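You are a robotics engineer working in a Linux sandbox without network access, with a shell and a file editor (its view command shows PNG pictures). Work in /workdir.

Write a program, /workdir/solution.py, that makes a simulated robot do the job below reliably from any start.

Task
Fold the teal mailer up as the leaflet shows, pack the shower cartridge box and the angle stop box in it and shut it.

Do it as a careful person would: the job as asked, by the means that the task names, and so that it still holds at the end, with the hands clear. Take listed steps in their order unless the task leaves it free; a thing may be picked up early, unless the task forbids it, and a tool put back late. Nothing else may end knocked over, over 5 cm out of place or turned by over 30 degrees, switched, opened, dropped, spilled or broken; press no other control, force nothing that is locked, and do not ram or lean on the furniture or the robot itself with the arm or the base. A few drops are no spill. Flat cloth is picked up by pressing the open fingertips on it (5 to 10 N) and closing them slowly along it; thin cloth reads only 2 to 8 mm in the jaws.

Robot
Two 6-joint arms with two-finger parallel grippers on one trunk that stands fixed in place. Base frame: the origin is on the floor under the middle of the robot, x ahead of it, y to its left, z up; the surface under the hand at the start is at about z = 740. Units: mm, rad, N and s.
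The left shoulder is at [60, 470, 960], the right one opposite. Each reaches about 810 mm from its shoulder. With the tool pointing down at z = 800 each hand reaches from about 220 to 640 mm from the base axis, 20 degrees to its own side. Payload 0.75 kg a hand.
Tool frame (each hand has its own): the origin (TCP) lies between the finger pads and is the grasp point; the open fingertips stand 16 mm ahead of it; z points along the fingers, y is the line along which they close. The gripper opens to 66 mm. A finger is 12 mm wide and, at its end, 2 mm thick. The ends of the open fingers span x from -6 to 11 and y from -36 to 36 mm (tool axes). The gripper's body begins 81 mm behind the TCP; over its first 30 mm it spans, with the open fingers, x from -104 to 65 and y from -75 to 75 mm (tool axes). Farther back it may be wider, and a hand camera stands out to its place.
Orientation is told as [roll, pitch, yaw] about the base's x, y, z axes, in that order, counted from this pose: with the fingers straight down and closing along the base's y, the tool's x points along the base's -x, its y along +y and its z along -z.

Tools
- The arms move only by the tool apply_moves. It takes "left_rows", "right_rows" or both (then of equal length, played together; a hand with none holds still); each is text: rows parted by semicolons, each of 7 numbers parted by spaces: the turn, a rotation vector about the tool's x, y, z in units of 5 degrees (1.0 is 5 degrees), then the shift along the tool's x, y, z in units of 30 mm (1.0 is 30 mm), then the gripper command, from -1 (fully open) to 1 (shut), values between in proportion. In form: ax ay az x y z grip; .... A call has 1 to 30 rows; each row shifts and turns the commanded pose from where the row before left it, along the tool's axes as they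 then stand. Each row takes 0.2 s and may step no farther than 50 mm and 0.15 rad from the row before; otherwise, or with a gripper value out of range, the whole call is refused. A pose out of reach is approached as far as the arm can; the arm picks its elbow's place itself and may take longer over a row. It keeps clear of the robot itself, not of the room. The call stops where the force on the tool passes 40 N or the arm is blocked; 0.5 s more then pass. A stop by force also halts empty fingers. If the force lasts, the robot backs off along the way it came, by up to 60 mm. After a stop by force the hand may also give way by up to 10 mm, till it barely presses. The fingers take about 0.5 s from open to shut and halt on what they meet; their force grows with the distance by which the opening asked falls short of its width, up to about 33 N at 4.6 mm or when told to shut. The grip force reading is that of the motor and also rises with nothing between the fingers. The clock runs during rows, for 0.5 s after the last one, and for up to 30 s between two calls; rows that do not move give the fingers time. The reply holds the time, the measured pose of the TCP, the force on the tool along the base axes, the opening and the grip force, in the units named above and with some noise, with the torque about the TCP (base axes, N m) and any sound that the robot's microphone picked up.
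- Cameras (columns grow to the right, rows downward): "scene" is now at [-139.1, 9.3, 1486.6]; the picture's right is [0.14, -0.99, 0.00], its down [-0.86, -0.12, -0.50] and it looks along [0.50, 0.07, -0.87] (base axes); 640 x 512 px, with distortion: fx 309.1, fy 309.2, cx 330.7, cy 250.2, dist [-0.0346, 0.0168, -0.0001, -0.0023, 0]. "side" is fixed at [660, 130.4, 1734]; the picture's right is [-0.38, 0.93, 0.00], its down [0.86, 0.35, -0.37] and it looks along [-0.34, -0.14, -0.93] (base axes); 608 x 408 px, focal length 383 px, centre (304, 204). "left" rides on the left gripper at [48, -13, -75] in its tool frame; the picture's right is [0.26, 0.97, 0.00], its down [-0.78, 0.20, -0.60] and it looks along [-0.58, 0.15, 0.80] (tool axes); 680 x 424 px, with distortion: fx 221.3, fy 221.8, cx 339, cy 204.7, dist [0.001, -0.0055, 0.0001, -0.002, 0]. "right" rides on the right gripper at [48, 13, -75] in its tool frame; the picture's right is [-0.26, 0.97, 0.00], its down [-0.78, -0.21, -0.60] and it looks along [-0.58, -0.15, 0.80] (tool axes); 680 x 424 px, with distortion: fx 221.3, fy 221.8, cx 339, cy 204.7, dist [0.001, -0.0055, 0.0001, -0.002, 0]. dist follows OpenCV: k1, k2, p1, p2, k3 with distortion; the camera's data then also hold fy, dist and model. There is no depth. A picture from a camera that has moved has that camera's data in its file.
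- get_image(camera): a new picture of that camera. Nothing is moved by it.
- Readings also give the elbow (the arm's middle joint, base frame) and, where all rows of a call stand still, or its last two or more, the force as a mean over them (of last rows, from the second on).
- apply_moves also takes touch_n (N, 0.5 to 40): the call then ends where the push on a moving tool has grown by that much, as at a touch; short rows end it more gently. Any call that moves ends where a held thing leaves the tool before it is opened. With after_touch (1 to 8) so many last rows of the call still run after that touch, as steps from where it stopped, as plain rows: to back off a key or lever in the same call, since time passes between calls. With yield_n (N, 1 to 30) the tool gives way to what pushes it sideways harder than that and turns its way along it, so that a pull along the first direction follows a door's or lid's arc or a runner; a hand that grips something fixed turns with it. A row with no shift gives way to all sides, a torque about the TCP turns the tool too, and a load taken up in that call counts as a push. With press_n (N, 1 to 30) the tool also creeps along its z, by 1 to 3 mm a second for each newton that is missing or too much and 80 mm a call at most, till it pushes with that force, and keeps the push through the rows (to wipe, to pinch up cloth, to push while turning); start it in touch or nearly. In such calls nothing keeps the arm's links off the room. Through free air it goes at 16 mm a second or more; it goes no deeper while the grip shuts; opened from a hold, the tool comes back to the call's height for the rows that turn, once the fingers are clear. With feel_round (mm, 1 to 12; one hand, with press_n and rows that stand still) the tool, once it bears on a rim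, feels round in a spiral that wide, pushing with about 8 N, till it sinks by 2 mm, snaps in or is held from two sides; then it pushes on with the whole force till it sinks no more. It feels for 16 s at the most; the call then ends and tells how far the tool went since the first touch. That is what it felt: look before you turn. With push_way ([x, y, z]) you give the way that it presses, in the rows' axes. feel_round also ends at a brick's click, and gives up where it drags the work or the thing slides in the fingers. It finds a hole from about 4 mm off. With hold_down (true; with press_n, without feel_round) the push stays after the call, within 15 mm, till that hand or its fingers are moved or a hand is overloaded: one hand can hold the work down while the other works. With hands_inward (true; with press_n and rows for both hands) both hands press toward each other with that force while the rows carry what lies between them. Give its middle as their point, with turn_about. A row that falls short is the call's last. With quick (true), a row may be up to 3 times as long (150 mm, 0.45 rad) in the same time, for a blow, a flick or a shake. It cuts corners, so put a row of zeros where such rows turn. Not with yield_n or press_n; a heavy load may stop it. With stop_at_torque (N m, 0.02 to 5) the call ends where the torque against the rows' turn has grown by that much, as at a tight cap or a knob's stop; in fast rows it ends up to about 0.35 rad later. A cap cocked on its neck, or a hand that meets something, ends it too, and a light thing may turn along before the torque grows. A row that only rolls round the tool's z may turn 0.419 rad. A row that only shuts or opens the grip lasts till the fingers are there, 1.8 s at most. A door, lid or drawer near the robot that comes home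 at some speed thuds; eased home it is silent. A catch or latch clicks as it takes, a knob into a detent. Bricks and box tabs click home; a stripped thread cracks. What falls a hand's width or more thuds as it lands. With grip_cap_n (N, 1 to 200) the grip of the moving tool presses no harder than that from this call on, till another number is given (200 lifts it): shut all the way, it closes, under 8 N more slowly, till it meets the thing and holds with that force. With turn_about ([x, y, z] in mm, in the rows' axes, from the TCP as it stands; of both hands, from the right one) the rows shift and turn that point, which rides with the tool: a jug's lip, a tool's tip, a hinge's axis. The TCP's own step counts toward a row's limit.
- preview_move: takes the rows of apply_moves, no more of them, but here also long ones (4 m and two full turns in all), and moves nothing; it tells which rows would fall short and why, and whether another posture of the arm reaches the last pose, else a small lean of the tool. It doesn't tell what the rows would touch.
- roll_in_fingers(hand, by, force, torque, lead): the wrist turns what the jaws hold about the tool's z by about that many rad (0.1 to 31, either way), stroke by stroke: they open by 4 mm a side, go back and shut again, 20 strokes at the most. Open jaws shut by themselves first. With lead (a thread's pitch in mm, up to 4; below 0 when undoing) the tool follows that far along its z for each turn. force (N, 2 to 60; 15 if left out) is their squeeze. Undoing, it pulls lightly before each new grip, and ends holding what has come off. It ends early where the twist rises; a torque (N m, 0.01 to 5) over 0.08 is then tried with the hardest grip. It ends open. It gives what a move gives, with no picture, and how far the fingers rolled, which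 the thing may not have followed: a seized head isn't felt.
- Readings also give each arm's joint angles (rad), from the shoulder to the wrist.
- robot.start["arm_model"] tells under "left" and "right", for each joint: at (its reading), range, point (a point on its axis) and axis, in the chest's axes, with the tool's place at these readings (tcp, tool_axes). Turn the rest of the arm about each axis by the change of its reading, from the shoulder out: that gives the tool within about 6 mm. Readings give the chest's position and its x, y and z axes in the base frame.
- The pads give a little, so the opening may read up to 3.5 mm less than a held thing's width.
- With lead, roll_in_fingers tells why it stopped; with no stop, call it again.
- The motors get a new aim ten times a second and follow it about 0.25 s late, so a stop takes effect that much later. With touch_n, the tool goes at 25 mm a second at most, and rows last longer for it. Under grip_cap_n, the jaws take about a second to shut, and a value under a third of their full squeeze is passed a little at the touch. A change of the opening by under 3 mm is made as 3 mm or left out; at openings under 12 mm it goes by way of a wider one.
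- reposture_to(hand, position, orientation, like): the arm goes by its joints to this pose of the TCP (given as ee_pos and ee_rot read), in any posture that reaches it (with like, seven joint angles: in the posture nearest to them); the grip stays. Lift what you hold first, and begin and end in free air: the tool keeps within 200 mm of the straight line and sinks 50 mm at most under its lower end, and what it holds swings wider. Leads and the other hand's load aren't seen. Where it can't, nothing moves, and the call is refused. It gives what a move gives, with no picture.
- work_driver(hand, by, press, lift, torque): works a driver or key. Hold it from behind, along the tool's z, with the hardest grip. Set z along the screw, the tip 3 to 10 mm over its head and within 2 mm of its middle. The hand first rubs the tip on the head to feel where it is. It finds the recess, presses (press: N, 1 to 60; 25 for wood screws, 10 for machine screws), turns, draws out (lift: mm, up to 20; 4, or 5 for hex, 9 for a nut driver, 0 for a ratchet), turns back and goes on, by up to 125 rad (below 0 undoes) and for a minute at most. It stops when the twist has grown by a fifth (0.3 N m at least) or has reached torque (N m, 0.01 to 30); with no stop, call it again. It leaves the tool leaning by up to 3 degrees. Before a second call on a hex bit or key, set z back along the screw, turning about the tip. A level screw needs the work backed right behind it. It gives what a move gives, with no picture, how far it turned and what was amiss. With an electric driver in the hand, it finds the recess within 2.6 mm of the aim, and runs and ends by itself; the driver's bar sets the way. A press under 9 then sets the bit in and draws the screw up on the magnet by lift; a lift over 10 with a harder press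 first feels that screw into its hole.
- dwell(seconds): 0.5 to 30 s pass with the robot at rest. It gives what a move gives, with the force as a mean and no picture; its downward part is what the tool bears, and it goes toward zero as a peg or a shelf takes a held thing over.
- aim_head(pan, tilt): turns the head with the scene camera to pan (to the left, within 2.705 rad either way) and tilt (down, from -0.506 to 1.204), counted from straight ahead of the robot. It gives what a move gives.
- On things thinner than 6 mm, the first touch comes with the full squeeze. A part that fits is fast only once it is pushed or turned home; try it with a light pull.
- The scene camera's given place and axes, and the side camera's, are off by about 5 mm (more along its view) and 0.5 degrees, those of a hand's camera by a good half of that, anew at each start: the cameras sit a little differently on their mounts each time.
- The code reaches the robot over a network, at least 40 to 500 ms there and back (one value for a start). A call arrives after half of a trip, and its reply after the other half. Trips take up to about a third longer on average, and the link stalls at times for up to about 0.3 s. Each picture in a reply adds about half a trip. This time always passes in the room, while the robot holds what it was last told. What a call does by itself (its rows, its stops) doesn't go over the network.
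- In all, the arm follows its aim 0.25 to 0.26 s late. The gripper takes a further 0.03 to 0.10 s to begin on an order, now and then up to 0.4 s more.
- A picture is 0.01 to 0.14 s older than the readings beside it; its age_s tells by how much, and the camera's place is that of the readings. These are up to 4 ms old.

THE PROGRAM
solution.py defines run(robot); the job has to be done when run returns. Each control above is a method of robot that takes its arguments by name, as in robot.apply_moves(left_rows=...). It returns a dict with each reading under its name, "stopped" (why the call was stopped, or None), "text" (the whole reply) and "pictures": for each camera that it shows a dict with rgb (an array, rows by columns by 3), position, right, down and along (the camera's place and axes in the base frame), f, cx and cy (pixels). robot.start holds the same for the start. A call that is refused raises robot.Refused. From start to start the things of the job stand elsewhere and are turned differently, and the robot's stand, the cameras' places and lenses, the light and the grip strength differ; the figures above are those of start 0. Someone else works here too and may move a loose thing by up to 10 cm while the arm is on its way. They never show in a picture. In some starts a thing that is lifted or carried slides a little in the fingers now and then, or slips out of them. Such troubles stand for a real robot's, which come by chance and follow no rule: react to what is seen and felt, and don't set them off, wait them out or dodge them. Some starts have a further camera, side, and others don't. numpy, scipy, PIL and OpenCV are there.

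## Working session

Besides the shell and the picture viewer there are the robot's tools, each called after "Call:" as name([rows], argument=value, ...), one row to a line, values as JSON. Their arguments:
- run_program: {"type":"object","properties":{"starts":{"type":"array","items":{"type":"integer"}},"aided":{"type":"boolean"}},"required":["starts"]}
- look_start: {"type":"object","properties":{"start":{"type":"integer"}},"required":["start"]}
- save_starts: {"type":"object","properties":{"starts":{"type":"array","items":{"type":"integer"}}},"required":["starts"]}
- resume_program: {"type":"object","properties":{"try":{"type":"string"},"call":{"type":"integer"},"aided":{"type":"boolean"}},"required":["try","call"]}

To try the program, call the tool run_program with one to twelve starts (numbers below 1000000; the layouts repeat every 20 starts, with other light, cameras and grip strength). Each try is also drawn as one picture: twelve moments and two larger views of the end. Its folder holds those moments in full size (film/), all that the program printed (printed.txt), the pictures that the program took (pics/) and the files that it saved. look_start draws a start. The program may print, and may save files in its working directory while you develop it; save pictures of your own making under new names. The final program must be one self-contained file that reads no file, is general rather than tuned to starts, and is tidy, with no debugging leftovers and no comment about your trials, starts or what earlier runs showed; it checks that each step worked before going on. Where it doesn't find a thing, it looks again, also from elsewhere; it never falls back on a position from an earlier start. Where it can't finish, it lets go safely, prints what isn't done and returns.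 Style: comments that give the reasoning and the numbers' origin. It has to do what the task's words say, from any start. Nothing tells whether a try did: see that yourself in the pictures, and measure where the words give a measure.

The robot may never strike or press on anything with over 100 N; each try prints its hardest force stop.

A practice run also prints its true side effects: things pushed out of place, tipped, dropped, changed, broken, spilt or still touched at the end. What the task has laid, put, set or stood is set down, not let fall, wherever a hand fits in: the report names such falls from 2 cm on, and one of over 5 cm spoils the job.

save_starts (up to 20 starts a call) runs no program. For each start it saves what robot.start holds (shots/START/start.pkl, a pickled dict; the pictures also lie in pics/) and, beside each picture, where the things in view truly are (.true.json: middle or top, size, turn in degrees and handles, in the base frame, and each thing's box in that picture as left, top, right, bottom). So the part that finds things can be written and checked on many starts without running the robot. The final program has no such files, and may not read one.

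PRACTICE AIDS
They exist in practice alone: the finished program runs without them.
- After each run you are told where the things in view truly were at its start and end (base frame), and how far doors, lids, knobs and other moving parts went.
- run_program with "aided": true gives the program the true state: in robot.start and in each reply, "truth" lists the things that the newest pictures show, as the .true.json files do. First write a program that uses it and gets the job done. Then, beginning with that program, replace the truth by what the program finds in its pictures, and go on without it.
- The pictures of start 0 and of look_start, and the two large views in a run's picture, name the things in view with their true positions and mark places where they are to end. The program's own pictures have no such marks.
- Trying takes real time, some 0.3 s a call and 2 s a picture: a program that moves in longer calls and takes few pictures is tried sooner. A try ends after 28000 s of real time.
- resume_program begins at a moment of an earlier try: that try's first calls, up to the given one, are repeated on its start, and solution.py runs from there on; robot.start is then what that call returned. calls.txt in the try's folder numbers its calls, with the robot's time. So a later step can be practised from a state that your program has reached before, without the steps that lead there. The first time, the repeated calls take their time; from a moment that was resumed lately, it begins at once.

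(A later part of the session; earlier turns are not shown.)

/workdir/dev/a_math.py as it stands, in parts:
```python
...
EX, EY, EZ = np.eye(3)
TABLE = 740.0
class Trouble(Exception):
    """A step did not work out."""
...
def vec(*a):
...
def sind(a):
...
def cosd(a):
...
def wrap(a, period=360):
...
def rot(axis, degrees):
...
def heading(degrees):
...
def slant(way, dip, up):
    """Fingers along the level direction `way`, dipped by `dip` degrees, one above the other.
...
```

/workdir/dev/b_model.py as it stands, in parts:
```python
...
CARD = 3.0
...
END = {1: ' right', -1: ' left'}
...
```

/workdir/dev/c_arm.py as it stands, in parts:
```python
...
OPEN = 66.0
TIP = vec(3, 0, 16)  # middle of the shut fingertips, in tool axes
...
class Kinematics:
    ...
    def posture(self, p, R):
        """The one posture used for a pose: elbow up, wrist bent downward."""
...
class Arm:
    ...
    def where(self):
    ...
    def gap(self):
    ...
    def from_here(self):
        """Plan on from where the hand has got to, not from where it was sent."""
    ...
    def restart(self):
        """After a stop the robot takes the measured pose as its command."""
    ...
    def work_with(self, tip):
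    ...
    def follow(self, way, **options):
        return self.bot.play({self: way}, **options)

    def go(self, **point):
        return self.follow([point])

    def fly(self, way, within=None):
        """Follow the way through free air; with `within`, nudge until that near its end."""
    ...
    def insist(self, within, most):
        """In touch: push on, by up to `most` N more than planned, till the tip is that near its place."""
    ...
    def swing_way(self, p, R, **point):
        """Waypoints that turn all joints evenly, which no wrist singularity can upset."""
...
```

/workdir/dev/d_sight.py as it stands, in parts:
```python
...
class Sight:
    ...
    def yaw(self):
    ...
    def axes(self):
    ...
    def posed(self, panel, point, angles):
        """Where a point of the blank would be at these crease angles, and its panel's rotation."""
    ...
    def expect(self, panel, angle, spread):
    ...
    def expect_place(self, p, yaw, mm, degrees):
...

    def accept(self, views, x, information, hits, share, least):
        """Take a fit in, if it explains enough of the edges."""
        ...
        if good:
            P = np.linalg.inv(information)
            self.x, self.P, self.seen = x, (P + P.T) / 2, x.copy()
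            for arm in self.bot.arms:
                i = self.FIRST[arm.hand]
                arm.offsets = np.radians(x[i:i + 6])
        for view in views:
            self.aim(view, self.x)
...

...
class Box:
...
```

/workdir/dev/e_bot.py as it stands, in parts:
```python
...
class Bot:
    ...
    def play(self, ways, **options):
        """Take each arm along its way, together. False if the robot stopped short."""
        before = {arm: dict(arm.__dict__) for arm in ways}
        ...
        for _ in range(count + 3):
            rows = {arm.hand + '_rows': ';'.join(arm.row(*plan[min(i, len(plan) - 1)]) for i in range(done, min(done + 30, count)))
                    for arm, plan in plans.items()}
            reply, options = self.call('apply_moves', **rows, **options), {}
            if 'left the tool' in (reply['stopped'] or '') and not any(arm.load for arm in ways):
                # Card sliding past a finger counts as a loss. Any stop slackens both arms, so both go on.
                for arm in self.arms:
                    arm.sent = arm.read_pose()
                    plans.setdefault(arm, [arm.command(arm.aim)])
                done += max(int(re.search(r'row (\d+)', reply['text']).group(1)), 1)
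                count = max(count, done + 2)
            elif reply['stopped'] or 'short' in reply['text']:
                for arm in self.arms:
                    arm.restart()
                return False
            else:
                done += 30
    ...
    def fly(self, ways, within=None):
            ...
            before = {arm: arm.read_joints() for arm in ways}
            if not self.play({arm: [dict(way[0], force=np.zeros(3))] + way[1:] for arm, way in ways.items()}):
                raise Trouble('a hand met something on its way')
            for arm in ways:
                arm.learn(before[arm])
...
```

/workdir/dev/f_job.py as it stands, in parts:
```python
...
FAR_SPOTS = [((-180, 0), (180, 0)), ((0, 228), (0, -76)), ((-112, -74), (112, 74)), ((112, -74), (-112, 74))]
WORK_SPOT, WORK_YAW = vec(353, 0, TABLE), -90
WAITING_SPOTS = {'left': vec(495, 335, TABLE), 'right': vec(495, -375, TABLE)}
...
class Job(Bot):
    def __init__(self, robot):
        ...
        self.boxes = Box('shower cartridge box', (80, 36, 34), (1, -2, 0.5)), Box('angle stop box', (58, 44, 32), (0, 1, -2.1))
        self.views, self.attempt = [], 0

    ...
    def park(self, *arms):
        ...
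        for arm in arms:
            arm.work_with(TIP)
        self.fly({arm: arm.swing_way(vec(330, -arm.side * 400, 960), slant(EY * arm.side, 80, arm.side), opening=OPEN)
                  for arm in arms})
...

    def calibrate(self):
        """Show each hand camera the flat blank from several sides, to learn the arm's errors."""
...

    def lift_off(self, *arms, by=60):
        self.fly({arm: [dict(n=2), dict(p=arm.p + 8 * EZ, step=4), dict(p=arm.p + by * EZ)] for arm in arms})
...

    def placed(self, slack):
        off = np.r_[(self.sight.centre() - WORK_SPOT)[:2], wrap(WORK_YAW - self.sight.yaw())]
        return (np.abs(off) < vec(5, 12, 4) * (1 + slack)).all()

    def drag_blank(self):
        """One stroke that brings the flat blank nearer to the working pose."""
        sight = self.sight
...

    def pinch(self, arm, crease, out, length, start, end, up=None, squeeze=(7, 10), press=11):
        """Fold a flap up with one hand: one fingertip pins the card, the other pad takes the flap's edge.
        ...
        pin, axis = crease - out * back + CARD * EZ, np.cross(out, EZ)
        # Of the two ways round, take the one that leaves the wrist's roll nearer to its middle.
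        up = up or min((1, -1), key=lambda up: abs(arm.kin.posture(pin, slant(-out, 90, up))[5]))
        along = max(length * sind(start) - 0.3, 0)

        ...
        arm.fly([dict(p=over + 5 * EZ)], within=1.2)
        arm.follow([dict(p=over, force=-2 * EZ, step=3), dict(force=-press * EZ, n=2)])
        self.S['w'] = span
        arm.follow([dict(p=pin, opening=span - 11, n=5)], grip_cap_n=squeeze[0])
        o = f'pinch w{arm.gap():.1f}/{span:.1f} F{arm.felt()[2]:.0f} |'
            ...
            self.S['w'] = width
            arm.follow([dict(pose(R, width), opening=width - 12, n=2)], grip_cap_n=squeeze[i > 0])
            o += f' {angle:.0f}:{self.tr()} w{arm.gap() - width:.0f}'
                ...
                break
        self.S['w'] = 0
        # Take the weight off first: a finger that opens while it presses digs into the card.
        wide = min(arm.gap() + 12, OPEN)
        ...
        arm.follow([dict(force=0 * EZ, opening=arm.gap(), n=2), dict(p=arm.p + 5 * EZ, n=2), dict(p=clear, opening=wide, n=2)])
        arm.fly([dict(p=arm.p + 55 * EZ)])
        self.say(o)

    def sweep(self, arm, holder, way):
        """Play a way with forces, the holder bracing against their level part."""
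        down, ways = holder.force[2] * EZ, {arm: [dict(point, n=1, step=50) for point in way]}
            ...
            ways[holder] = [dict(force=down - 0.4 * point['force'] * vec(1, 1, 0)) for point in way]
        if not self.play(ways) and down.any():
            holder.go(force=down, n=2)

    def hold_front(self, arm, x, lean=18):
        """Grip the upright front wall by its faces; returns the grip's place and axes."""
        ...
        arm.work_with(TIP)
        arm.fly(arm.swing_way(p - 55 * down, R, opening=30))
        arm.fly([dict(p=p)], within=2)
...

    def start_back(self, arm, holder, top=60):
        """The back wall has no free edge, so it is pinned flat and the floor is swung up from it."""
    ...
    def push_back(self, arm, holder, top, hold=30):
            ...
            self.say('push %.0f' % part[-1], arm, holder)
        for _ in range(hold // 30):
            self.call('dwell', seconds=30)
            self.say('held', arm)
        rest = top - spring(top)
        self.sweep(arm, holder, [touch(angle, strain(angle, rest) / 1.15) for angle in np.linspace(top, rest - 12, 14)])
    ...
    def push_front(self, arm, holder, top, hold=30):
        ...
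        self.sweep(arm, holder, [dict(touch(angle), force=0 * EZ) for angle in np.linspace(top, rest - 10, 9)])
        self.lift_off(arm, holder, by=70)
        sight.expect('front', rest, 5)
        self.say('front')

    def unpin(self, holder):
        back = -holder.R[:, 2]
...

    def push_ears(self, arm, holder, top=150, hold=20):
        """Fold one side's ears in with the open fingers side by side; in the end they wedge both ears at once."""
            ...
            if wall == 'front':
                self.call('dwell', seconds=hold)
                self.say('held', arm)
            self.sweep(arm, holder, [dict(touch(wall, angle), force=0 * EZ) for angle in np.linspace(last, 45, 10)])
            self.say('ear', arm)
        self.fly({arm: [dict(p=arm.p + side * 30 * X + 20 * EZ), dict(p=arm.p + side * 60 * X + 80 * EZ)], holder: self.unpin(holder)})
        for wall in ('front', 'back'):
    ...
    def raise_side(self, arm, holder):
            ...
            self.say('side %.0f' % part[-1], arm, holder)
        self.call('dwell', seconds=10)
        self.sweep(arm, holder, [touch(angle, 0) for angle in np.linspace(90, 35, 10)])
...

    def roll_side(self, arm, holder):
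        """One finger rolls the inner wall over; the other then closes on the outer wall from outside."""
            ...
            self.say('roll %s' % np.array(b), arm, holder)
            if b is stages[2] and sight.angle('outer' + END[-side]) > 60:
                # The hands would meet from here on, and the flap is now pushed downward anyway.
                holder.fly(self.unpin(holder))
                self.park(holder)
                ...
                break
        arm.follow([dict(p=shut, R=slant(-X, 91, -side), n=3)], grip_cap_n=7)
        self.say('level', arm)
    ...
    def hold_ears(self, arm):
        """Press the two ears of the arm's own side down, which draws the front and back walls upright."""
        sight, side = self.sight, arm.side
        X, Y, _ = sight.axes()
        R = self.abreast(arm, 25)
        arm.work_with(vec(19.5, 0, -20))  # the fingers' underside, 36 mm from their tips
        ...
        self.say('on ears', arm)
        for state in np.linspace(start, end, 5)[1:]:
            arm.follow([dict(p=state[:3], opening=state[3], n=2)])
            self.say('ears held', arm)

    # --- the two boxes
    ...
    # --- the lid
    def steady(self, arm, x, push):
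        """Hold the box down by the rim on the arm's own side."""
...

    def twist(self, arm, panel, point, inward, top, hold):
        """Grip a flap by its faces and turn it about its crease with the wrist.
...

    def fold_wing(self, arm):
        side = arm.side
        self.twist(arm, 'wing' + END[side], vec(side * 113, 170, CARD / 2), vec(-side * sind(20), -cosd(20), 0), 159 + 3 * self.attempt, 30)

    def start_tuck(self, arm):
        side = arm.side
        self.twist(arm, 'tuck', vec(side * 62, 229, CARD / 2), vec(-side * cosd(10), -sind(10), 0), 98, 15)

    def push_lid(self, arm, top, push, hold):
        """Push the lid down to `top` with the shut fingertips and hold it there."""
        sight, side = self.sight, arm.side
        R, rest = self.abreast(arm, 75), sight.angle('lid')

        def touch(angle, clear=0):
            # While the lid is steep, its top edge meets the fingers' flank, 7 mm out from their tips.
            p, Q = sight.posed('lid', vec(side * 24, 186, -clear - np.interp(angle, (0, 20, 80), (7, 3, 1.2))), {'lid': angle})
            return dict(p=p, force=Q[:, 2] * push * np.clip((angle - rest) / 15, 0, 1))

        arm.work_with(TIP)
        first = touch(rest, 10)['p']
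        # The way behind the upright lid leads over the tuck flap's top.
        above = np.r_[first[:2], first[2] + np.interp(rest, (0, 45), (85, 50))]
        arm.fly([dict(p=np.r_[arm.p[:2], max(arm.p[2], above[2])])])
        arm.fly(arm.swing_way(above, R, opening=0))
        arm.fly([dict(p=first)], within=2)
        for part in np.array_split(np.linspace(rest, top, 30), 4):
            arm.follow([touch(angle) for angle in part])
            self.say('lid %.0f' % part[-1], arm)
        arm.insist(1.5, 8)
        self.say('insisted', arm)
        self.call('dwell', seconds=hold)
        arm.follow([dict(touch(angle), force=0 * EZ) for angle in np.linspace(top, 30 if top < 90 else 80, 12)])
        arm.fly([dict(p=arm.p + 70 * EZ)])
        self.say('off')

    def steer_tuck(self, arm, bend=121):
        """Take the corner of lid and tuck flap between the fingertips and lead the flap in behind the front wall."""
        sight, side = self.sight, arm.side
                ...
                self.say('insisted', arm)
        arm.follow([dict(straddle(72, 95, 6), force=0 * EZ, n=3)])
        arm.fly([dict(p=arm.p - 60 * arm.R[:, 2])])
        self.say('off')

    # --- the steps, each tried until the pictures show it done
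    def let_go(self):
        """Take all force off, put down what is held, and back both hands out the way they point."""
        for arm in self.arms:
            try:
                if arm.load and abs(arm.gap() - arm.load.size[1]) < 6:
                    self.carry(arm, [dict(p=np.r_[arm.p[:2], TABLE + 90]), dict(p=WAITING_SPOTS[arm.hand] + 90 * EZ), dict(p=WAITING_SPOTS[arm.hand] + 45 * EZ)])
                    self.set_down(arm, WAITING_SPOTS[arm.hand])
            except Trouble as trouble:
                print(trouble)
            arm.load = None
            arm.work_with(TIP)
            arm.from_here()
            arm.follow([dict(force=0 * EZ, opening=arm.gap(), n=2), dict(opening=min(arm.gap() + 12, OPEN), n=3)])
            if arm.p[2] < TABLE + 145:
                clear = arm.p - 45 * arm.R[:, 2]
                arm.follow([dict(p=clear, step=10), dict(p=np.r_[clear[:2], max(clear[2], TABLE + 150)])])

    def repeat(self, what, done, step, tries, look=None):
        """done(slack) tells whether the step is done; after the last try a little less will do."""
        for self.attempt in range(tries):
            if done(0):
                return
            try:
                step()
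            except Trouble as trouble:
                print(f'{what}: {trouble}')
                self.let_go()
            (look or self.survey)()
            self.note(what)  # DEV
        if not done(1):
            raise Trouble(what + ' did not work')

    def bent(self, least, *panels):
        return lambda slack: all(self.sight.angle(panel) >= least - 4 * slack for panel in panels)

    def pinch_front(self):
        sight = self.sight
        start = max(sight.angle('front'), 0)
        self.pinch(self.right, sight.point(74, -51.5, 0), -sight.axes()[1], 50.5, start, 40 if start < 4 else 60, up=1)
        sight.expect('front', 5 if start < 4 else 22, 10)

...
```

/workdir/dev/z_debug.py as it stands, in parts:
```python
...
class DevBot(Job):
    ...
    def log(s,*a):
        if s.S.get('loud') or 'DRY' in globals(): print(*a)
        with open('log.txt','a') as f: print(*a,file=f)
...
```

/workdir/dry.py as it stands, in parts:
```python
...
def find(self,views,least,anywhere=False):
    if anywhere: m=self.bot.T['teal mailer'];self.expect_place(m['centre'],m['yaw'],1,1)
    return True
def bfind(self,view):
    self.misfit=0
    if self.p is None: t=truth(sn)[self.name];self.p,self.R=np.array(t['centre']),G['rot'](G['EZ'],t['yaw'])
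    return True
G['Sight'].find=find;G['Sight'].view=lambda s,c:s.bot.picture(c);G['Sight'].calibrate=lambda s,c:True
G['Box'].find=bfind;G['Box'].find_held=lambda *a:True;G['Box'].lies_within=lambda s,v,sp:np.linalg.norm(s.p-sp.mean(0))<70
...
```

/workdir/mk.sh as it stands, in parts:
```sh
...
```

```bash
cd /workdir && grep -n -E "steer|insisted|lid [0-9]|off|twist|==" runs/057_start211/log.txt | tail -52 | cut -c1-170
```

```text
421:>> #497 twist 61 l[-59.3  27.7 166.8] e[ 2.7 -2.9  1.4] F[-1 -1  2] w1.9 lid=2 tuck=57 M=(355 -2 742 y-96 t0)
422:#497 twist 61 l[-59.3  27.7 166.8] e[ 2.7 -2.9  1.4] F[-1 -1  2] w1.9 lid=2 tuck=57 M=(355 -2 742 y-96 t0)
423:>> #498 twist 98 l[-59.5  24.1 148.5] e[ 2.5 -3.1 -0.4] F[-3 -5  3] w1.9 tuck=94
424:#498 twist 98 l[-59.5  24.1 148.5] e[ 2.5 -3.1 -0.4] F[-3 -5  3] w1.9 tuck=94
431:>> == #506 folding the tuck flap: lid=1 tuck=50 (356 -2 742 y-96 t0)
432:== #506 folding the tuck flap: lid=1 tuck=50 (356 -2 742 y-96 t0)
435:>> #518 lid 20 l[-23.3  27.7 130.4] e[ 0.7  0.4 -2. ] F[3 8 0] back=92 lid=18 M=(356 -2 742 y-96 t0)
436:#518 lid 20 l[-23.3  27.7 130.4] e[ 0.7  0.4 -2. ] F[3 8 0] back=92 lid=18 M=(356 -2 742 y-96 t0)
437:>> #519 lid 43 l[-23.3  -0.9 115.7] e[ 0.7  0.9 -0.9] F[5 7 0] lid=39 M=(355 -2 741 y-96 t0)
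438:#519 lid 43 l[-23.3  -0.9 115.7] e[ 0.7  0.9 -0.9] F[5 7 0] lid=39 M=(355 -2 741 y-96 t0)
439:>> #520 lid 62 l[-22.6 -20.4  92.7] e[ 1.4 -0.  -1.7] F[2 6 1] lid=61
440:#520 lid 62 l[-22.6 -20.4  92.7] e[ 1.4 -0.  -1.7] F[2 6 1] lid=61
441:>> #521 lid 82 l[-22.  -30.1  67.3] e[ 2.   0.2 -0. ] F[2 2 3] lid=80 fer=89
442:#521 lid 82 l[-22.  -30.1  67.3] e[ 2.   0.2 -0. ] F[2 2 3] lid=80 fer=89
443:>> #522 insisted l[-23.  -31.   66.8] e[ 1.  -0.6 -0.5] F[4 3 0] lid=81
444:#522 insisted l[-23.  -31.   66.8] e[ 1.  -0.6 -0.5] F[4 3 0] lid=81
445:>> #525 off back=91 lid=48
446:#525 off back=91 lid=48
449:>> == #530 creasing the lid: back=91 lid=48 (355 -2 741 y-96 t0)
450:== #530 creasing the lid: back=91 lid=48 (355 -2 741 y-96 t0)
453:>> #540 steer [52.  55.9] l[-24. -26.  95.] e[ 0.3 -2.8 -4.9] F[5 6 0] w61.8 lid=57
454:#540 steer [52.  55.9] l[-24. -26.  95.] e[ 0.3 -2.8 -4.9] F[5 6 0] w61.8 lid=57
455:>> #543 steer [52 80] l[-23.5 -23.2  94.6] e[ 0.8 -2.3 -0.3] F[ 5  2 -1] w53.6 lid=56 tuck=68
456:#543 steer [52 80] l[-23.5 -23.2  94.6] e[ 0.8 -2.3 -0.3] F[ 5  2 -1] w53.6 lid=56 tuck=68
457:>> #546 steer [ 52 100] l[-23.9 -16.3  93. ] e[0.4 1.2 1.2] F[3 0 1] w46.6 lid=58 tuck=92
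458:#546 steer [ 52 100] l[-23.9 -16.3  93. ] e[0.4 1.2 1.2] F[3 0 1] w46.6 lid=58 tuck=92
459:>> #548 steer [ 54 121] l[-23.5 -13.5  91.9] e[0.8 0.8 4.1] F[ 3 -1  1] w38.2 lid=59 tuck=112
460:#548 steer [ 54 121] l[-23.5 -13.5  91.9] e[0.8 0.8 4.1] F[ 3 -1  1] w38.2 lid=59 tuck=112
461:>> #550 steer [ 61 121] l[-23.4 -17.3  80.7] e[0.9 0.8 1.2] F[ 4 -1  2] w38.0 lid=67 tuck=115 M=(356 -2 741 y-96 t0)
462:#550 steer [ 61 121] l[-23.4 -17.3  80.7] e[0.9 0.8 1.2] F[ 4 -1  2] w38.0 lid=67 tuck=115 M=(356 -2 741 y-96 t0)
463:>> #552 steer [ 66 121] l[-23.4 -19.8  74.9] e[0.9 0.4 1.6] F[ 5 -1  0] w37.9 lid=72 tuck=114
464:#552 steer [ 66 121] l[-23.4 -19.8  74.9] e[0.9 0.4 1.6] F[ 5 -1  0] w37.9 lid=72 tuck=114
465:>> #554 steer [ 72 119] l[-23.4 -22.4  67.1] e[0.9 0.  1.5] F[ 3 -3  3] w37.8 lid=77
466:#554 steer [ 72 119] l[-23.4 -22.4  67.1] e[0.9 0.  1.5] F[ 3 -3  3] w37.8 lid=77
467:>> #557 off back=89 lid=72 tuck=100
468:#557 off back=89 lid=72 tuck=100
471:>> == #562 leading the tuck flap in: back=89 lid=72 tuck=100 ir=85 rr=94 (356 -2 741 y-96 t0)
472:== #562 leading the tuck flap in: back=89 lid=72 tuck=100 ir=85 rr=94 (356 -2 741 y-96 t0)
475:>> #572 lid 76 l[-24.1 -29.   74.5] e[-0.1 -0.2 -0.9] F[0 1 4] lid=77 front=89 tuck=99
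476:#572 lid 76 l[-24.1 -29.   74.5] e[-0.1 -0.2 -0.9] F[0 1 4] lid=77 front=89 tuck=99
477:>> #573 lid 82 l[-24.6 -31.9  64.4] e[-0.6 -1.4 -3.2] F[0 2 3] lid=83 tuck=96
478:#573 lid 82 l[-24.6 -31.9  64.4] e[-0.6 -1.4 -3.2] F[0 2 3] lid=83 tuck=96
479:>> #574 lid 86 l[-25.  -33.7  55.1] e[-1.  -2.2 -5.7] F[1 1 4] lid=89 tuck=90
480:#574 lid 86 l[-25.  -33.7  55.1] e[-1.  -2.2 -5.7] F[1 1 4] lid=89 tuck=90
481:>> #575 lid 91 l[-25.2 -33.6  51.5] e[-1.2 -1.8 -2.4] F[-4 -2  9] lid=92 tuck=88
482:#575 lid 91 l[-25.2 -33.6  51.5] e[-1.2 -1.8 -2.4] F[-4 -2  9] lid=92 tuck=88
483:>> #578 insisted l[-24.4 -32.3  52.1] e[-0.4 -0.5 -1.8] F[-2 -2 -2] 
484:#578 insisted l[-24.4 -32.3  52.1] e[-0.4 -0.5 -1.8] F[-2 -2 -2] 
485:>> #581 off back=91 lid=91
486:#581 off back=91 lid=91
489:>> == #586 pressing the lid shut: back=91 lid=91 front=89 tuck=88 (356 -2 741 y-96 t0)
490:== #586 pressing the lid shut: back=91 lid=91 front=89 tuck=88 (356 -2 741 y-96 t0)
```

```bash
cd /workdir && grep -h '^!!' runs/057_start*/log.txt | sed -E 's/^!! [0-9]+ //; s/[0-9]+(\.[0-9]+)?/N/g' | cut -c1-190 | sort | uniq -c | sort -rn | head -20; for s in 200 204 207 211 213 214 216 208; do grep '^== ' runs/057_start$s/log.txt | grep -E "front wall|back wall|ears" | sed -E 's/.*\(([0-9]+) (-?[0-9]+) [0-9]+ y(-?[0-9]+).*/\1,\2,\3/' | tr '\n' ' '; echo; done
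```

```text
     11 apply_moves  heard: click
      8 apply_moves stopped in row N (right hand): the force on the tool passed its limit  
      3 apply_moves stopped in row N (right hand): the held thing left the tool; the comma 
      3 apply_moves stopped in row N (left hand): the force on the tool passed its limit a 
      2 apply_moves  right hand out of reach, approached as far as the arm can: row N (row N: the arm would meet the robot's body; short by N mm and N rad)
      1 apply_moves stopped in row N (left hand): the held thing left the tool; the comma 
351,8,-93 356,10,-93 361,8,-91 360,9,-91 357,8,-92 356,8,-92 356,8,-92 
359,2,-90 365,5,-90 366,5,-89 364,6,-89 360,5,-91 360,5,-91 360,5,-91 
357,-1,-89 356,0,-89 355,0,-89 360,2,-90 360,2,-89 362,4,-89 356,2,-92 356,2,-92 356,2,-92 
356,1,-91 361,3,-90 362,3,-90 363,3,-90 351,0,-95 351,0,-95 352,0,-95 
354,4,-93 352,4,-93 351,5,-93 352,4,-91 357,6,-91 358,5,-90 356,2,-90 351,1,-92 351,1,-92 351,1,-92 
357,4,-91 362,6,-91 362,6,-91 362,6,-91 359,5,-92 359,5,-92 359,5,-92 
358,-4,-91 365,-4,-92 369,-5,-90 369,-4,-90 359,-6,-94 359,-6,-94 359,-6,-94 
360,3,-90 364,6,-90 365,5,-90 365,5,-90 359,4,-92 359,4,-92 359,4,-92 
```

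```bash
cd /workdir && rm -rf old/dev_057b && cp -r dev old/dev_057b && python3 - <<'EOF'
import re
def sub(path, pairs):
    s=open(path).read()
    for a,b in pairs:
        assert s.count(a)==1,(path,s.count(a),a)
        s=s.replace(a,b)
    open(path,'w').write(s)

sub('dev/e_bot.py',[
('''"""Take each arm along its way, together. False if the robot stopped short."""''','''"""Take each arm along its way, together."""'''),
('''            rows = {arm.hand''','''            sent = {arm: arm.sent for arm in plans}
            rows = {arm.hand'''),
('''            reply, options = self.call('apply_moves', **rows, **options), {}
''','''            try:
                reply, options = self.call('apply_moves', **rows, **options), {}
            except self.robot.Refused as refusal:
                for arm in plans:
                    arm.sent = sent[arm]
                    arm.from_here()
                raise Trouble(f'a move was refused: {refusal}')
'''),
('''                    arm.restart()
                return False
''','''                    arm.restart()
                raise Trouble(reply['stopped'] or 'a move fell short')
'''),
('''                break
        return True
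''','''                break
'''),
('''            if not self.play({arm: [dict(way[0], force=np.zeros(3))] + way[1:] for arm, way in ways.items()}):
                raise Trouble('a hand met something on its way')
''','''            self.play({arm: [dict(way[0], force=np.zeros(3))] + way[1:] for arm, way in ways.items()})
'''),
])
sub('dev/c_arm.py',[
('''        return self.bot.play({self: way}, **options)

    def go(self, **point):
        return self.follow([point])
''','''        self.bot.play({self: way}, **options)
'''),
])
sub('dev/d_sight.py',[
('''    def accept(self, views''','''    def believe(self, x, P):
        self.x, self.P, self.seen = x.copy(), (P + P.T) / 2, x.copy()
        for arm in self.bot.arms:
            i = self.FIRST[arm.hand]
            arm.offsets = np.radians(x[i:i + 6])

    def accept(self, views'''),
('''            P = np.linalg.inv(information)
            self.x, self.P, self.seen = x, (P + P.T) / 2, x.copy()
            for arm in self.bot.arms:
                i = self.FIRST[arm.hand]
                arm.offsets = np.radians(x[i:i + 6])
''','''            self.believe(x, np.linalg.inv(information))
'''),
])

s=open('dev/f_job.py').read()
def between(a,b,new):
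    global s
    i=s.index(a);j=s.index(b,i) if b else len(s)
    s=s[:i]+new+s[j:]
def rep(a,b):
    global s
    assert s.count(a)==1,(s.count(a),a)
    s=s.replace(a,b)
rep('vec(353, 0, TABLE)','vec(355, 0, TABLE)')
rep('self.views, self.attempt = [], 0','self.views = []')
between('    def calibrate(self):','    def lift_off(','''    def show_blank(self, arm):
        """Show a hand's camera the flat blank from several sides; gives the number of pictures that fit."""
        middle, s, seen = self.sight.point(*HUB), arm.side, 0
        spot = vec(np.clip(middle[0] - 50, 310, 390), np.clip(middle[1], -70, 70), TABLE)
        arm.work_with(TIP)
        # out to the side, forward, height, turn of the heading, dip, roll about the fingers
        for out, ahead, height, turn, dip, roll in (
                (90, -10, 150, 0, 85, 0), (60, 0, 80, -45, 80, -30), (60, 20, 70, 0, 55, -60),
                (110, 0, 70, 0, 40, 0), (50, 30, 60, 20, 45, 0), (30, 10, 60, 10, 65, 50),
                (80, 0, 70, -10, 75, 85), (60, -20, 120, 0, 70, 10)):
            R = slant(heading(s * (90 + turn)), dip, s) @ rot(EZ, s * roll)
            try:
                arm.fly(arm.swing_way(spot + vec(ahead, -s * out, height), R))
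            except Trouble as trouble:
                print(trouble)
                continue
            seen += self.sight.calibrate(arm.hand)
        self.park(arm)
        return seen

    def calibrate(self, arm):
        """Learn the arm's errors from the blank, which must lie still meanwhile."""
        sight = self.sight
        for tries_left in (2, 1, 0):
            before = sight.x.copy(), sight.P.copy()
            if self.show_blank(arm) >= 4 and (sight.confirms(sight.view('scene')) or not tries_left):
                return
            self.say('calibration repeated')
            sight.believe(*before)
            self.find_blank()
        raise Trouble(f'the {arm.hand} camera does not make out the blank')

    def touch_down(self, spots, push, opening=0, above=70 * EZ):
        """Set the fingertips on the card; spots gives each arm its place and tool axes."""
        for arm, (_, R) in spots.items():
            arm.work_with(TIP + 6 * EX if opening else TIP - EY * np.sign(R[2, 1]) * 2)
        self.fly({arm: arm.swing_way(p + above, R, opening=opening) for arm, (p, R) in spots.items()})
        self.press({arm: p for arm, (p, _) in spots.items()}, push)

    def press(self, spots, push):
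        self.fly({arm: [dict(p=p + 7 * EZ)] for arm, p in spots.items()}, within=2)
        self.play({arm: [dict(p=p, force=-2 * EZ, step=4), dict(force=-push * EZ, n=2)] for arm, p in spots.items()})

''')
between('    def placed(self, slack):','    def drag_blank(','''    def placed(self, slack):
        """Nearer, the hands would meet the robot's deck; farther or aside, some poses are out of reach."""
        x, y, _ = self.sight.centre() - WORK_SPOT
        return -5 < x < 5 + 11 * slack and abs(y) < 12 + 3 * slack and abs(wrap(WORK_YAW - self.sight.yaw())) < 4 + 2 * slack

''')
rep('''    def pinch(self, arm, crease, out, length, start, end, up=None, squeeze=(7, 10), press=11):''',
'''    def hold_floor(self, arm):
        """A lone, slanting fingertip may stick in the card and lift the blank; two side by side keep it down."""
        self.touch_down({arm: (self.sight.point(arm.side * 30, 25, CARD), self.abreast(arm, 41))}, 10, 30)

    def pinch(self, arm, crease, out, length, start, end, up, helper=None):''')
rep('''        # Of the two ways round, take the one that leaves the wrist's roll nearer to its middle.
        up = up or min((1, -1), key=lambda up: abs(arm.kin.posture(pin, slant(-out, 90, up))[5]))
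''','')
rep('dict(force=-press * EZ, n=2)])','dict(force=-11 * EZ, n=2)])')
rep('grip_cap_n=squeeze[0])','grip_cap_n=7)')
rep('grip_cap_n=squeeze[i > 0])','grip_cap_n=10 if i else 7)')
rep('''        self.S['w'] = 0
        # Take the weight''','''        if helper:
            self.hold_floor(helper)
        self.S['w'] = 0
        # Take the weight''')
rep('''        arm.fly([dict(p=arm.p + 55 * EZ)])
        self.say(o)
''','''        arm.fly([dict(p=arm.p + 55 * EZ)])
        if helper:
            self.unpin(helper)
        self.say(o)
''')
rep('''        if not self.play(ways) and down.any():
            holder.go(force=down, n=2)
''','''        self.play(ways)
''')
rep('''arm.fly(arm.swing_way(p - 55 * down, R, opening=30))''','''arm.fly(arm.swing_way(p - 55 * down, R, opening=28))''')
rep('''    def start_back(self''','''    def slide(self):
        """Take the mailer to its working pose by the upright front wall."""
        sight = self.sight
        # A side flap that stands half raised is in the way of the hand on that side.
        arm = min(self.arms, key=lambda arm: (sight.angle('outer' + END[arm.side]) > 30 and 'outer' + END[arm.side] not in sight.fast,
                                              arm.side * sight.centre()[1]))
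        centre, spot, turn = sight.centre(), WORK_SPOT + 5 * EX, wrap(WORK_YAW - sight.yaw())
        p, R = self.hold_front(arm, arm.side * 25, 8)
        arm.fly([dict(p=centre + (spot - centre) * t + rot(EZ, turn * t) @ (p - centre), R=rot(EZ, turn * t) @ R, step=4)
                 for t in np.linspace(0, 1, 9)[1:]], within=2)
        arm.fly([dict(opening=24, n=3), dict(p=arm.p - 60 * arm.R[:, 2])])
        sight.expect_place(spot, WORK_YAW, 6, 4)
        self.say('slid')

    def start_back(self''')
rep('''        self.lift_off(arm, holder, by=70)
        sight.expect('front', rest, 5)
''','''        self.lift_off(arm, by=70)
        sight.expect('front', rest, 5)
        self.hold_floor(arm)
        self.lift_off(holder, by=70)
        self.unpin(arm)
''')
between('    def unpin(self, holder):','    def push_ears(','''    def way_off(self, holder):
        lifted = holder.p + 7 * EZ
        return [dict(n=2), dict(p=lifted, step=4), dict(p=lifted - 100 * holder.R[:, 2])]

    def unpin(self, *holders):
        self.fly({holder: self.way_off(holder) for holder in holders})

''')
rep('holder: self.unpin(holder)})','holder: self.way_off(holder)})')
s=s.replace('holder.fly(self.unpin(holder))','self.unpin(holder)')
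rep('def roll_side(self, arm, holder):','def roll_side(self, arm, holder, closing):')
rep('''            if b is stages[2] and sight''','''            if b is stages[1]:
                for point in closing:
                    holder.follow([point])
                    self.say('ears held', holder)
            if b is stages[2] and sight''')
rep('''        """Press the two ears of the arm's own side down, which draws the front and back walls upright."""''',
'''        """Press the two ears of the arm's own side down, which draws the front and back walls upright.

        A side flap cannot pass the wing of an upright back wall, so this stops at 83 degrees and gives the rest of the way.
        """''')
rep('''        for state in np.linspace(start, end, 5)[1:]:
            arm.follow([dict(p=state[:3], opening=state[3], n=2)])
            self.say('ears held', arm)
''','''        way = [dict(p=state[:3], opening=state[3], n=2) for state in np.linspace(start, end, 5)[1:]]
        early = int(np.interp(83, (min(sight.angle('back'), 83), 92), (0.3, len(way) + 0.3)))
        for point in way[:early]:
            arm.follow([point])
            self.say('ears held', arm)
        return way[early:]
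''')
between('    def steady(self, arm, x, push):','    def twist(','''    def seat_rims(self):
        """Press both rims down to their stops, where they leave the wings the most room."""
        sight = self.sight
        self.touch_down({arm: (sight.point(arm.side * 85, -5, 54), self.abreast(arm, 41)) for arm in self.arms}, 14, 56)
        self.say('seated', *self.arms)
        self.unpin(*self.arms)
        sight.settle({name + end: angle for name, angle in (('rim', 94), ('inner', 85)) for end in END.values()})

    def steady(self, arm, x, push):
        """Hold the box down by the rim on the arm's own side, the fingers low and clear of the wing."""
        X = self.sight.axes()[0] * arm.side
        aim = spot = self.sight.point(arm.side * x, -20, 54)
        self.touch_down({arm: (spot, self.abreast(arm, 20))}, push, 46, above=60 * X + 40 * EZ)
        for _ in range(3):
            self.say('steady', arm)
            off = (arm.where() - spot) @ X
            if abs(off) < 1.2:
                break
            aim = aim - 0.8 * off * X
            arm.fly([dict(n=2), dict(p=arm.p + 7 * EZ, step=4)])
            self.press({arm: aim}, push)

''')
rep('''        self.call('dwell', seconds=hold)
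        arm.follow([pose(angle)''','''        self.hold(hold)
        arm.follow([pose(angle)''')
s=s.replace('''        for _ in range(hold // 30):
            self.call('dwell', seconds=30)
            self.say('held', arm)
''','''        self.hold(hold)
        self.say('held', arm)
''')
s=s.replace("self.call('dwell', seconds=hold)","self.hold(hold)").replace("self.call('dwell', seconds=10)","self.hold(10)")
rep('''    def hold_front(self''','''    def hold(self, seconds):
        """A crease that is held bent springs back less."""
        for start in range(0, seconds, 30):
            self.call('dwell', seconds=min(seconds - start, 30))

    def hold_front(self''')
between('    def fold_wing(self, arm):','    def steer_tuck(','''    def fold_wing(self, arm):
        side, wing = arm.side, 'wing' + END[arm.side]
        top = 162 if self.sight.angle(wing) > 70 else 159  # a little farther if it has been tried before
        self.twist(arm, wing, vec(side * 113, 170, CARD / 2), vec(-side * sind(20), -cosd(20), 0), top, 30)

    def start_tuck(self, arm):
        side = arm.side
        self.twist(arm, 'tuck', vec(side * 62, 229, CARD / 2), vec(-side * cosd(10), -sind(10), 0), 100, 60)

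    def push_lid(self, arm, top, push, hold):
        """Push the lid down to `top` with the shut fingertips and hold it there."""
        sight = self.sight
        R, rest = self.abreast(arm, 75), sight.angle('lid')

        def touch(angle, clear=0):
            # While the lid is steep, its top edge meets the fingers' flank, 7 mm out from their tips.
            p, Q = sight.posed('lid', vec(arm.side * 4, 186, -clear - np.interp(angle, (0, 20, 80), (7, 3, 1.2))), {'lid': angle})
            return dict(p=p, force=Q[:, 2] * push * np.clip((angle - rest) / 15, 0, 1))

        arm.work_with(TIP)
        first = touch(rest, 10)['p']
        # The way behind the upright lid leads over the tuck flap's top.
        above = np.r_[first[:2], first[2] + np.interp(rest, (0, 45), (85, 50))]
        arm.fly([dict(p=np.r_[arm.p[:2], max(arm.p[2], above[2])])])
        arm.fly(arm.swing_way(above, R, opening=0))
        arm.fly([dict(p=first)], within=2)
        for part in np.array_split(np.linspace(rest, top, 30), 4):
            arm.follow([touch(angle) for angle in part])
            self.say('lid %.0f' % part[-1], arm)
        arm.insist(1.5, 8)
        self.say('insisted', arm)
        self.hold(hold)
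        arm.follow([dict(touch(angle), force=0 * EZ) for angle in np.linspace(top, 30 if top < 90 else 80, 12)])
        arm.fly([dict(p=arm.p + 70 * EZ)])
        self.say('off')

''')
rep('''        arm.work_with(TIP)
        first = straddle(*rests, 10)''','''        def follow_up(lid, y, roll, opening, push):
            p, Q = sight.posed('lid', vec(side * 24, y, -1.2), {'lid': lid})
            return dict(p=p - rot(X, roll) @ Y * opening / 2, R=rot(X, roll) @ upright, opening=opening, force=Q[:, 2] * push, n=3)

        arm.work_with(TIP)
        first = straddle(*rests, 10)''')
rep('''        arm.follow([dict(straddle(72, 95, 6), force=0 * EZ, n=3)])
        arm.fly([dict(p=arm.p - 60 * arm.R[:, 2])])
        self.say('off')
''','''        # The flap is now behind the wall. The front finger leaves it, and the rear one takes the lid on down.
        for stage in ((72, 162, 10, 40, 3), (72, 166, 0, 54, 3), (75, 176, 0, OPEN, 3), (79, 176, 0, OPEN, 4), (83, 176, 0, OPEN, 5), (86, 176, 0, OPEN, 5)):
            arm.follow([follow_up(*stage)])
            self.say('follow %s' % (stage,), arm)
        self.hold(15)
        self.lift_off(arm)
        sight.expect('lid', 85, 8)
        sight.expect('tuck', 91, 8)
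        self.say('off')
''')
between('    def let_go(self):',None,'''    def let_go(self):
        """Take all force off, put down what is held, and back both hands out the way they point."""
        for arm in self.arms:
            try:
                if arm.load and abs(arm.gap() - arm.load.size[1]) < 6:
                    spot = WAITING_SPOTS[arm.hand]
                    self.carry(arm, [dict(p=np.r_[arm.p[:2], TABLE + 90]), dict(p=spot + 90 * EZ), dict(p=spot + 45 * EZ)])
                    self.set_down(arm, spot)
            except Trouble as trouble:
                print(trouble)
            arm.load = None
            arm.work_with(TIP)
            arm.from_here()
            clear = arm.p - 45 * arm.R[:, 2]
            ways = [[dict(force=0 * EZ, opening=arm.gap(), n=2), dict(opening=min(arm.gap() + 12, OPEN), n=3)]]
            if arm.p[2] < TABLE + 145:
                ways += [[dict(p=clear, step=10)], [dict(p=np.r_[clear[:2], max(clear[2], TABLE + 150)])]]
            for way in ways:
                try:
                    arm.follow(way)
                except Trouble as trouble:
                    print(trouble)

    def repeat(self, what, done, act, tries, look=None):
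        """done(slack) tells whether the step is done; after the last try a little less will do."""
        for _ in range(tries):
            if done(0):
                return
            try:
                act()
            except Trouble as trouble:
                print(f'{what}: {trouble}')
                self.let_go()
            (look or self.survey)()
            self.note(what)  # DEV
        if not done(1):
            raise Trouble(what + ' did not work')

    def put_back(self):
        """Bring the mailer back to its working pose if it has wandered, while a hand can still get at it."""
        sight = self.sight
        if not any(arm.force.any() for arm in self.arms) and max(sight.angle('lid'), sight.angle('tuck')) < 25:
            try:
                self.repeat('putting the mailer back', lambda slack: self.placed(1), self.slide if sight.angle('front') > 60 else self.drag_blank, 4)
            except Trouble as trouble:
                print(trouble)

    def step(self, what, done, act, tries):
        def attempt():
            self.put_back()
            act()

        self.repeat(what, done, attempt, tries)

    def bent(self, least, *panels):
        return lambda slack: all(self.sight.angle(panel) >= least - 4 * slack for panel in panels)

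    def pinch_front(self):
        sight = self.sight
        start = max(sight.angle('front'), 0)
        self.pinch(self.right, sight.point(74, -51.5, 0), -sight.axes()[1], 50.5, start, 40 if start < 4 else 52, 1, self.left)
        sight.expect('front', 5 if start < 4 else 20, 10)

    def pinch_side(self, arm):
        sight, side = self.sight, arm.side
        self.pinch(arm, sight.point(side * 148, -22, 0), sight.axes()[0] * side, 51.8, 0, 36, -side)
        for name, angle in (('outer', 2), ('rim', 2), ('inner', 8)):
            sight.expect(name + END[side], angle, 2 + angle / 3)

    def fold_side(self, arm, holder):
        sight, side = self.sight, arm.side
        names = [name + END[side] for name in ('outer', 'rim', 'inner')]

        def lifted(slack):
            return self.side_edge(side, map(sight.angle, names))[0][2] > TABLE + 4 - 2 * slack

        def pin():
            self.pin(holder, -side * 45, -22, sight.axes()[0] * side, 72, 15, -1)

        def stand():
            self.make_room(self.boxes[side > 0], arm)
            pin()
            self.raise_side(arm, holder)
            self.unpin(holder)

        def roll():
            if sight.angle('outer' + END[-side]) > 60:
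                pin()
                self.roll_side(arm, holder, [])
            else:
                self.roll_side(arm, holder, self.hold_ears(holder))

        self.step('lifting the edge of the%s side' % END[side], lifted, lambda: self.pinch_side(arm), 6)
        self.step('raising the%s outer wall' % END[side], self.bent(38, names[0]), stand, 4)
        self.step('rolling the%s inner wall in' % END[side], self.bent(78, *names), roll, 4)
        sight.settle({name + END[side]: 89.5 for name in ('outer', 'rim', 'inner', 'front ear', 'back ear')})

    def fold_box(self):
        left, right = self.arms
        self.find_blank()
        for arm in self.arms:
            self.calibrate(arm)
        for box, arm in zip(self.boxes, self.arms):
            self.make_room(box, arm)
        self.survey()
        self.repeat('placing the blank', self.placed, self.drag_blank, 14)
        self.step('lifting the front wall', self.bent(15, 'front'), self.pinch_front, 10)
        self.step('raising the front wall', self.bent(70, 'front'), lambda: self.push_front(right, left, 133), 3)
        self.step('lifting the back wall', self.bent(14, 'back'), lambda: self.start_back(right, left), 3)
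        self.step('raising the back wall', self.bent(70, 'back'), lambda: self.push_back(right, left, 133), 3)
        for arm, holder in ((right, left), (left, right)):
            ears = [wall + ' ear' + END[arm.side] for wall in ('front', 'back')]
            self.step('folding the%s ears in' % END[arm.side], self.bent(72, *ears), lambda: self.push_ears(arm, holder), 3)
        for arm, holder in ((right, left), (left, right)):
            self.fold_side(arm, holder)
        self.sight.settle({'front': 89.5, 'back': 89.5})
        self.seat_rims()
        self.survey()

    def pack(self):
        for box, arm, x, closing in zip(self.boxes, self.arms, (-29, 46), (1, 0)):
            self.step(f'packing the {box.name}', lambda slack: self.packed(box), lambda: self.put_in(box, arm, x, closing), 5)

    def shut_box(self):
        left, right = self.arms
        sight = self.sight

        def held(holder, x, push, act):
            self.steady(holder, x, push)
            act()
            self.unpin(holder)

        def crease_lid():
            self.push_lid(left, 82, 3, 30)
            sight.expect('lid', 48, 5)

        def close_lid():
            lid, tuck = sight.angle('lid'), sight.angle('tuck')
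            if lid > 68 or tuck > 85:
                self.push_lid(left, 91, 5, 30)
                sight.expect('lid', 90, 5)
            elif tuck < 44:
                held(right, 85, 14, lambda: self.start_tuck(left))
            elif lid < 38:
                held(right, 90.3, 18, crease_lid)
            else:
                held(right, 90.3, 18, lambda: self.steer_tuck(left))

        for arm, holder in ((right, left), (left, right)):
            self.step('folding the%s wing' % END[arm.side], self.bent(90, 'wing' + END[arm.side]),
                      lambda: held(holder, 85, 14, lambda: self.fold_wing(arm)), 2)
        self.step('shutting the lid', lambda slack: sight.angle('lid') > 89 - 3 * slack and sight.angle('tuck') > 75, close_lid, 9)
''')
open('dev/f_job.py','w').write(s)
EOF
sed -i "s/G\['Sight'\].calibrate=lambda s,c:True/G['Sight'].calibrate=lambda s,c:True;G['Sight'].confirms=lambda s,v:True/" dry.py
sed -i "s/if s.S.get('loud') or 'DRY' in globals(): print(\*a)/if 'DRY' in globals(): print(*a)/" dev/z_debug.py
cat > dev/x22.py <<'EOF'
def main(b):
    b.fold_box();b.pack();b.shut_box();b.park(*b.arms)
EOF
./mk.sh dev/x22.py && time python3 dry.py 5 2>&1 | cut -c1-210 | tail -70
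```

```text
   ** CLOSE 147 ['<lambda>:1776', 'start_back:1168'] {'left finger in flight back': 11}
   ** CLOSE 148 ['<lambda>:1776', 'start_back:1169'] {'right finger in flight front': 10}
   ** CLOSE 219 ['pinch_side:1733', 'pinch:1096'] {'right front ear right': 7}
   ** CLOSE 220 ['pinch_side:1733', 'pinch:1106'] {'right front ear right': 8}
   ** CLOSE 266 ['roll:1758', 'roll_side:1372'] {'right inner right': 9}
   ** CLOSE 267 ['roll_side:1374', 'lift_off:1007'] {'right inner right': 9, 'right finger in flight outer right': 5, 'right finger in flight rim right': 6, 'right finger in flight inner right': 6}
   ** CLOSE 280 ['pinch_side:1733', 'pinch:1096'] {'left front ear left': 8}
   ** CLOSE 281 ['pinch_side:1733', 'pinch:1106'] {'left front ear left': 9}
   ** CLOSE 291 ['touch_down:1000', 'press:1004'] {'right outer right': 11, 'right rim right': 9, 'right inner right': 11}
   ** CLOSE 295 ['raise_side:1312', 'sweep:1117'] {'right rim right': 10}
   ** CLOSE 296 ['raise_side:1312', 'sweep:1117'] {'right rim right': 10}
   ** CLOSE 297 ['raise_side:1312', 'sweep:1117'] {'right rim right': 10}
   ** CLOSE 299 ['raise_side:1315', 'sweep:1117'] {'right rim right': 10}
   ** CLOSE 301 ['stand:1751', 'unpin:1246'] {'right finger in flight rim right': 11, 'right finger in flight inner right': 10}
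   ** CLOSE 308 ['touch_down:1000', 'press:1004'] {'right outer right': 11, 'right rim right': 9, 'right inner right': 11}
   ** CLOSE 311 ['roll_side:1345', 'sweep:1117'] {'right rim right': 10}
   ** CLOSE 312 ['roll_side:1345', 'sweep:1117'] {'right outer right': 11, 'right rim right': 10}
   ** CLOSE 313 ['roll_side:1353', 'unpin:1246'] {'right finger in flight rim right': 11, 'right finger in flight inner right': 10}
   ** CLOSE 326 ['roll:1756', 'roll_side:1372'] {'left inner left': 9}
   ** CLOSE 327 ['roll_side:1374', 'lift_off:1007'] {'left inner left': 9, 'left finger in flight outer left': 5, 'left finger in flight rim left': 6, 'left finger in flight inner left': 6}
   ** CLOSE 355 ['set_down:1498', 'carry:1467'] {'left finger in flight front': 8}
   ** CLOSE 357 ['put_in:1534', 'set_down:1505'] {'left finger in flight front': 7}
   ** CLOSE 381 ['put_in:1534', 'set_down:1505'] {'right finger in flight inner right': 11}
   ** CLOSE 397 ['fold_wing:1596', 'twist:1584'] {'right tuck': -5}
   ** CLOSE 399 ['fold_wing:1596', 'twist:1587'] {'right tuck': -5}
   ** CLOSE 415 ['fold_wing:1596', 'twist:1584'] {'left tuck': -5}
   ** CLOSE 417 ['fold_wing:1596', 'twist:1587'] {'left tuck': -5}
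   ** CLOSE 451 ['crease_lid:1801', 'push_lid:1620'] {'left tuck': 5}
   ** CLOSE 452 ['crease_lid:1801', 'push_lid:1620'] {'left tuck': 6}
   ** CLOSE 453 ['crease_lid:1801', 'push_lid:1620'] {'left tuck': -12}
   ** CLOSE 455 ['crease_lid:1801', 'push_lid:1625'] {'left tuck': -10}
   ** CLOSE 456 ['crease_lid:1801', 'push_lid:1626'] {'left finger in flight tuck': 5}
   ** CLOSE 473 ['<lambda>:1814', 'steer_tuck:1653'] {'left tuck': 6}
   ** CLOSE 474 ['<lambda>:1814', 'steer_tuck:1659'] {'left tuck': 9}
   ** CLOSE 478 ['<lambda>:1814', 'steer_tuck:1659'] {'left lid': 11}
   ** CLOSE 479 ['<lambda>:1814', 'steer_tuck:1659'] {'left lid': 7, 'left tuck': 8}
   ** CLOSE 481 ['steer_tuck:1662', 'lift_off:1007'] {'left finger in flight lid': 2}
dry ok ['END 501 M=(402 -22 741 y-88 t0)']
real	0m15.786s
user	0m15.796s
sys	0m0.077s
```

```bash
cd /workdir && sed -i "s/lambda: self.fold_wing(arm)), 2)/lambda: self.fold_wing(arm)), 3)/" dev/f_job.py && cat > dev/x30.py <<'EOF'
import os
def main(b):
    x,y,w=map(float,os.environ['AT'].split(','));sv=b.survey;state={'on':False}
    def survey():
        sv()
        if b.placed(0): state['on']=True
        if state['on']: b.sight.expect_place((x,y),-90+w,1,1)
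    b.survey=survey
    b.fold_box();b.pack();b.shut_box();b.park(*b.arms)
EOF
./mk.sh dev/x30.py; for at in 370.5,14,5.5 370.5,-14,-5.5 350.5,14,-5.5 350.5,-14,5.5 370.5,14,-5.5 370.5,-14,5.5 350.5,14,5.5 350.5,-14,-5.5; do echo $at; done | OMP_NUM_THREADS=1 xargs -P 2 -I{} sh -c 'AT={} python3 dry.py 5 > /tmp/dry_{}.txt 2>&1'; for at in 370.5,14,5.5 370.5,-14,-5.5 350.5,14,-5.5 350.5,-14,5.5 370.5,14,-5.5 370.5,-14,5.5 350.5,14,5.5 350.5,-14,-5.5; do echo "--- $at"; grep -E "deck|leaflet|hands|table|wrist|dry ok|Error|REFUSED|line" /tmp/dry_$at.txt | cut -c1-230 | tail -8; done
```

```text
--- 370.5,14,5.5
AttributeError: Can't get local object 'main.<locals>.survey'
  File "/workdir/dry.py", line 99, in <module>
  File "solution.py", line 1916, in run
  File "solution.py", line 1845, in snap
AttributeError: Can't get local object 'main.<locals>.survey'
--- 370.5,-14,-5.5
AttributeError: Can't get local object 'main.<locals>.survey'
  File "/workdir/dry.py", line 99, in <module>
  File "solution.py", line 1916, in run
  File "solution.py", line 1845, in snap
AttributeError: Can't get local object 'main.<locals>.survey'
--- 350.5,14,-5.5
AttributeError: Can't get local object 'main.<locals>.survey'
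  File "/workdir/dry.py", line 99, in <module>
  File "solution.py", line 1916, in run
  File "solution.py", line 1845, in snap
AttributeError: Can't get local object 'main.<locals>.survey'
--- 350.5,-14,5.5
AttributeError: Can't get local object 'main.<locals>.survey'
  File "/workdir/dry.py", line 99, in <module>
  File "solution.py", line 1916, in run
  File "solution.py", line 1845, in snap
AttributeError: Can't get local object 'main.<locals>.survey'
--- 370.5,14,-5.5
AttributeError: Can't get local object 'main.<locals>.survey'
  File "/workdir/dry.py", line 99, in <module>
  File "solution.py", line 1916, in run
  File "solution.py", line 1845, in snap
AttributeError: Can't get local object 'main.<locals>.survey'
--- 370.5,-14,5.5
AttributeError: Can't get local object 'main.<locals>.survey'
  File "/workdir/dry.py", line 99, in <module>
  File "solution.py", line 1916, in run
  File "solution.py", line 1845, in snap
AttributeError: Can't get local object 'main.<locals>.survey'
--- 350.5,14,5.5
AttributeError: Can't get local object 'main.<locals>.survey'
  File "/workdir/dry.py", line 99, in <module>
  File "solution.py", line 1916, in run
  File "solution.py", line 1845, in snap
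AttributeError: Can't get local object 'main.<locals>.survey'
--- 350.5,-14,-5.5
AttributeError: Can't get local object 'main.<locals>.survey'
  File "/workdir/dry.py", line 99, in <module>
  File "solution.py", line 1916, in run
  File "solution.py", line 1845, in snap
AttributeError: Can't get local object 'main.<locals>.survey'
```

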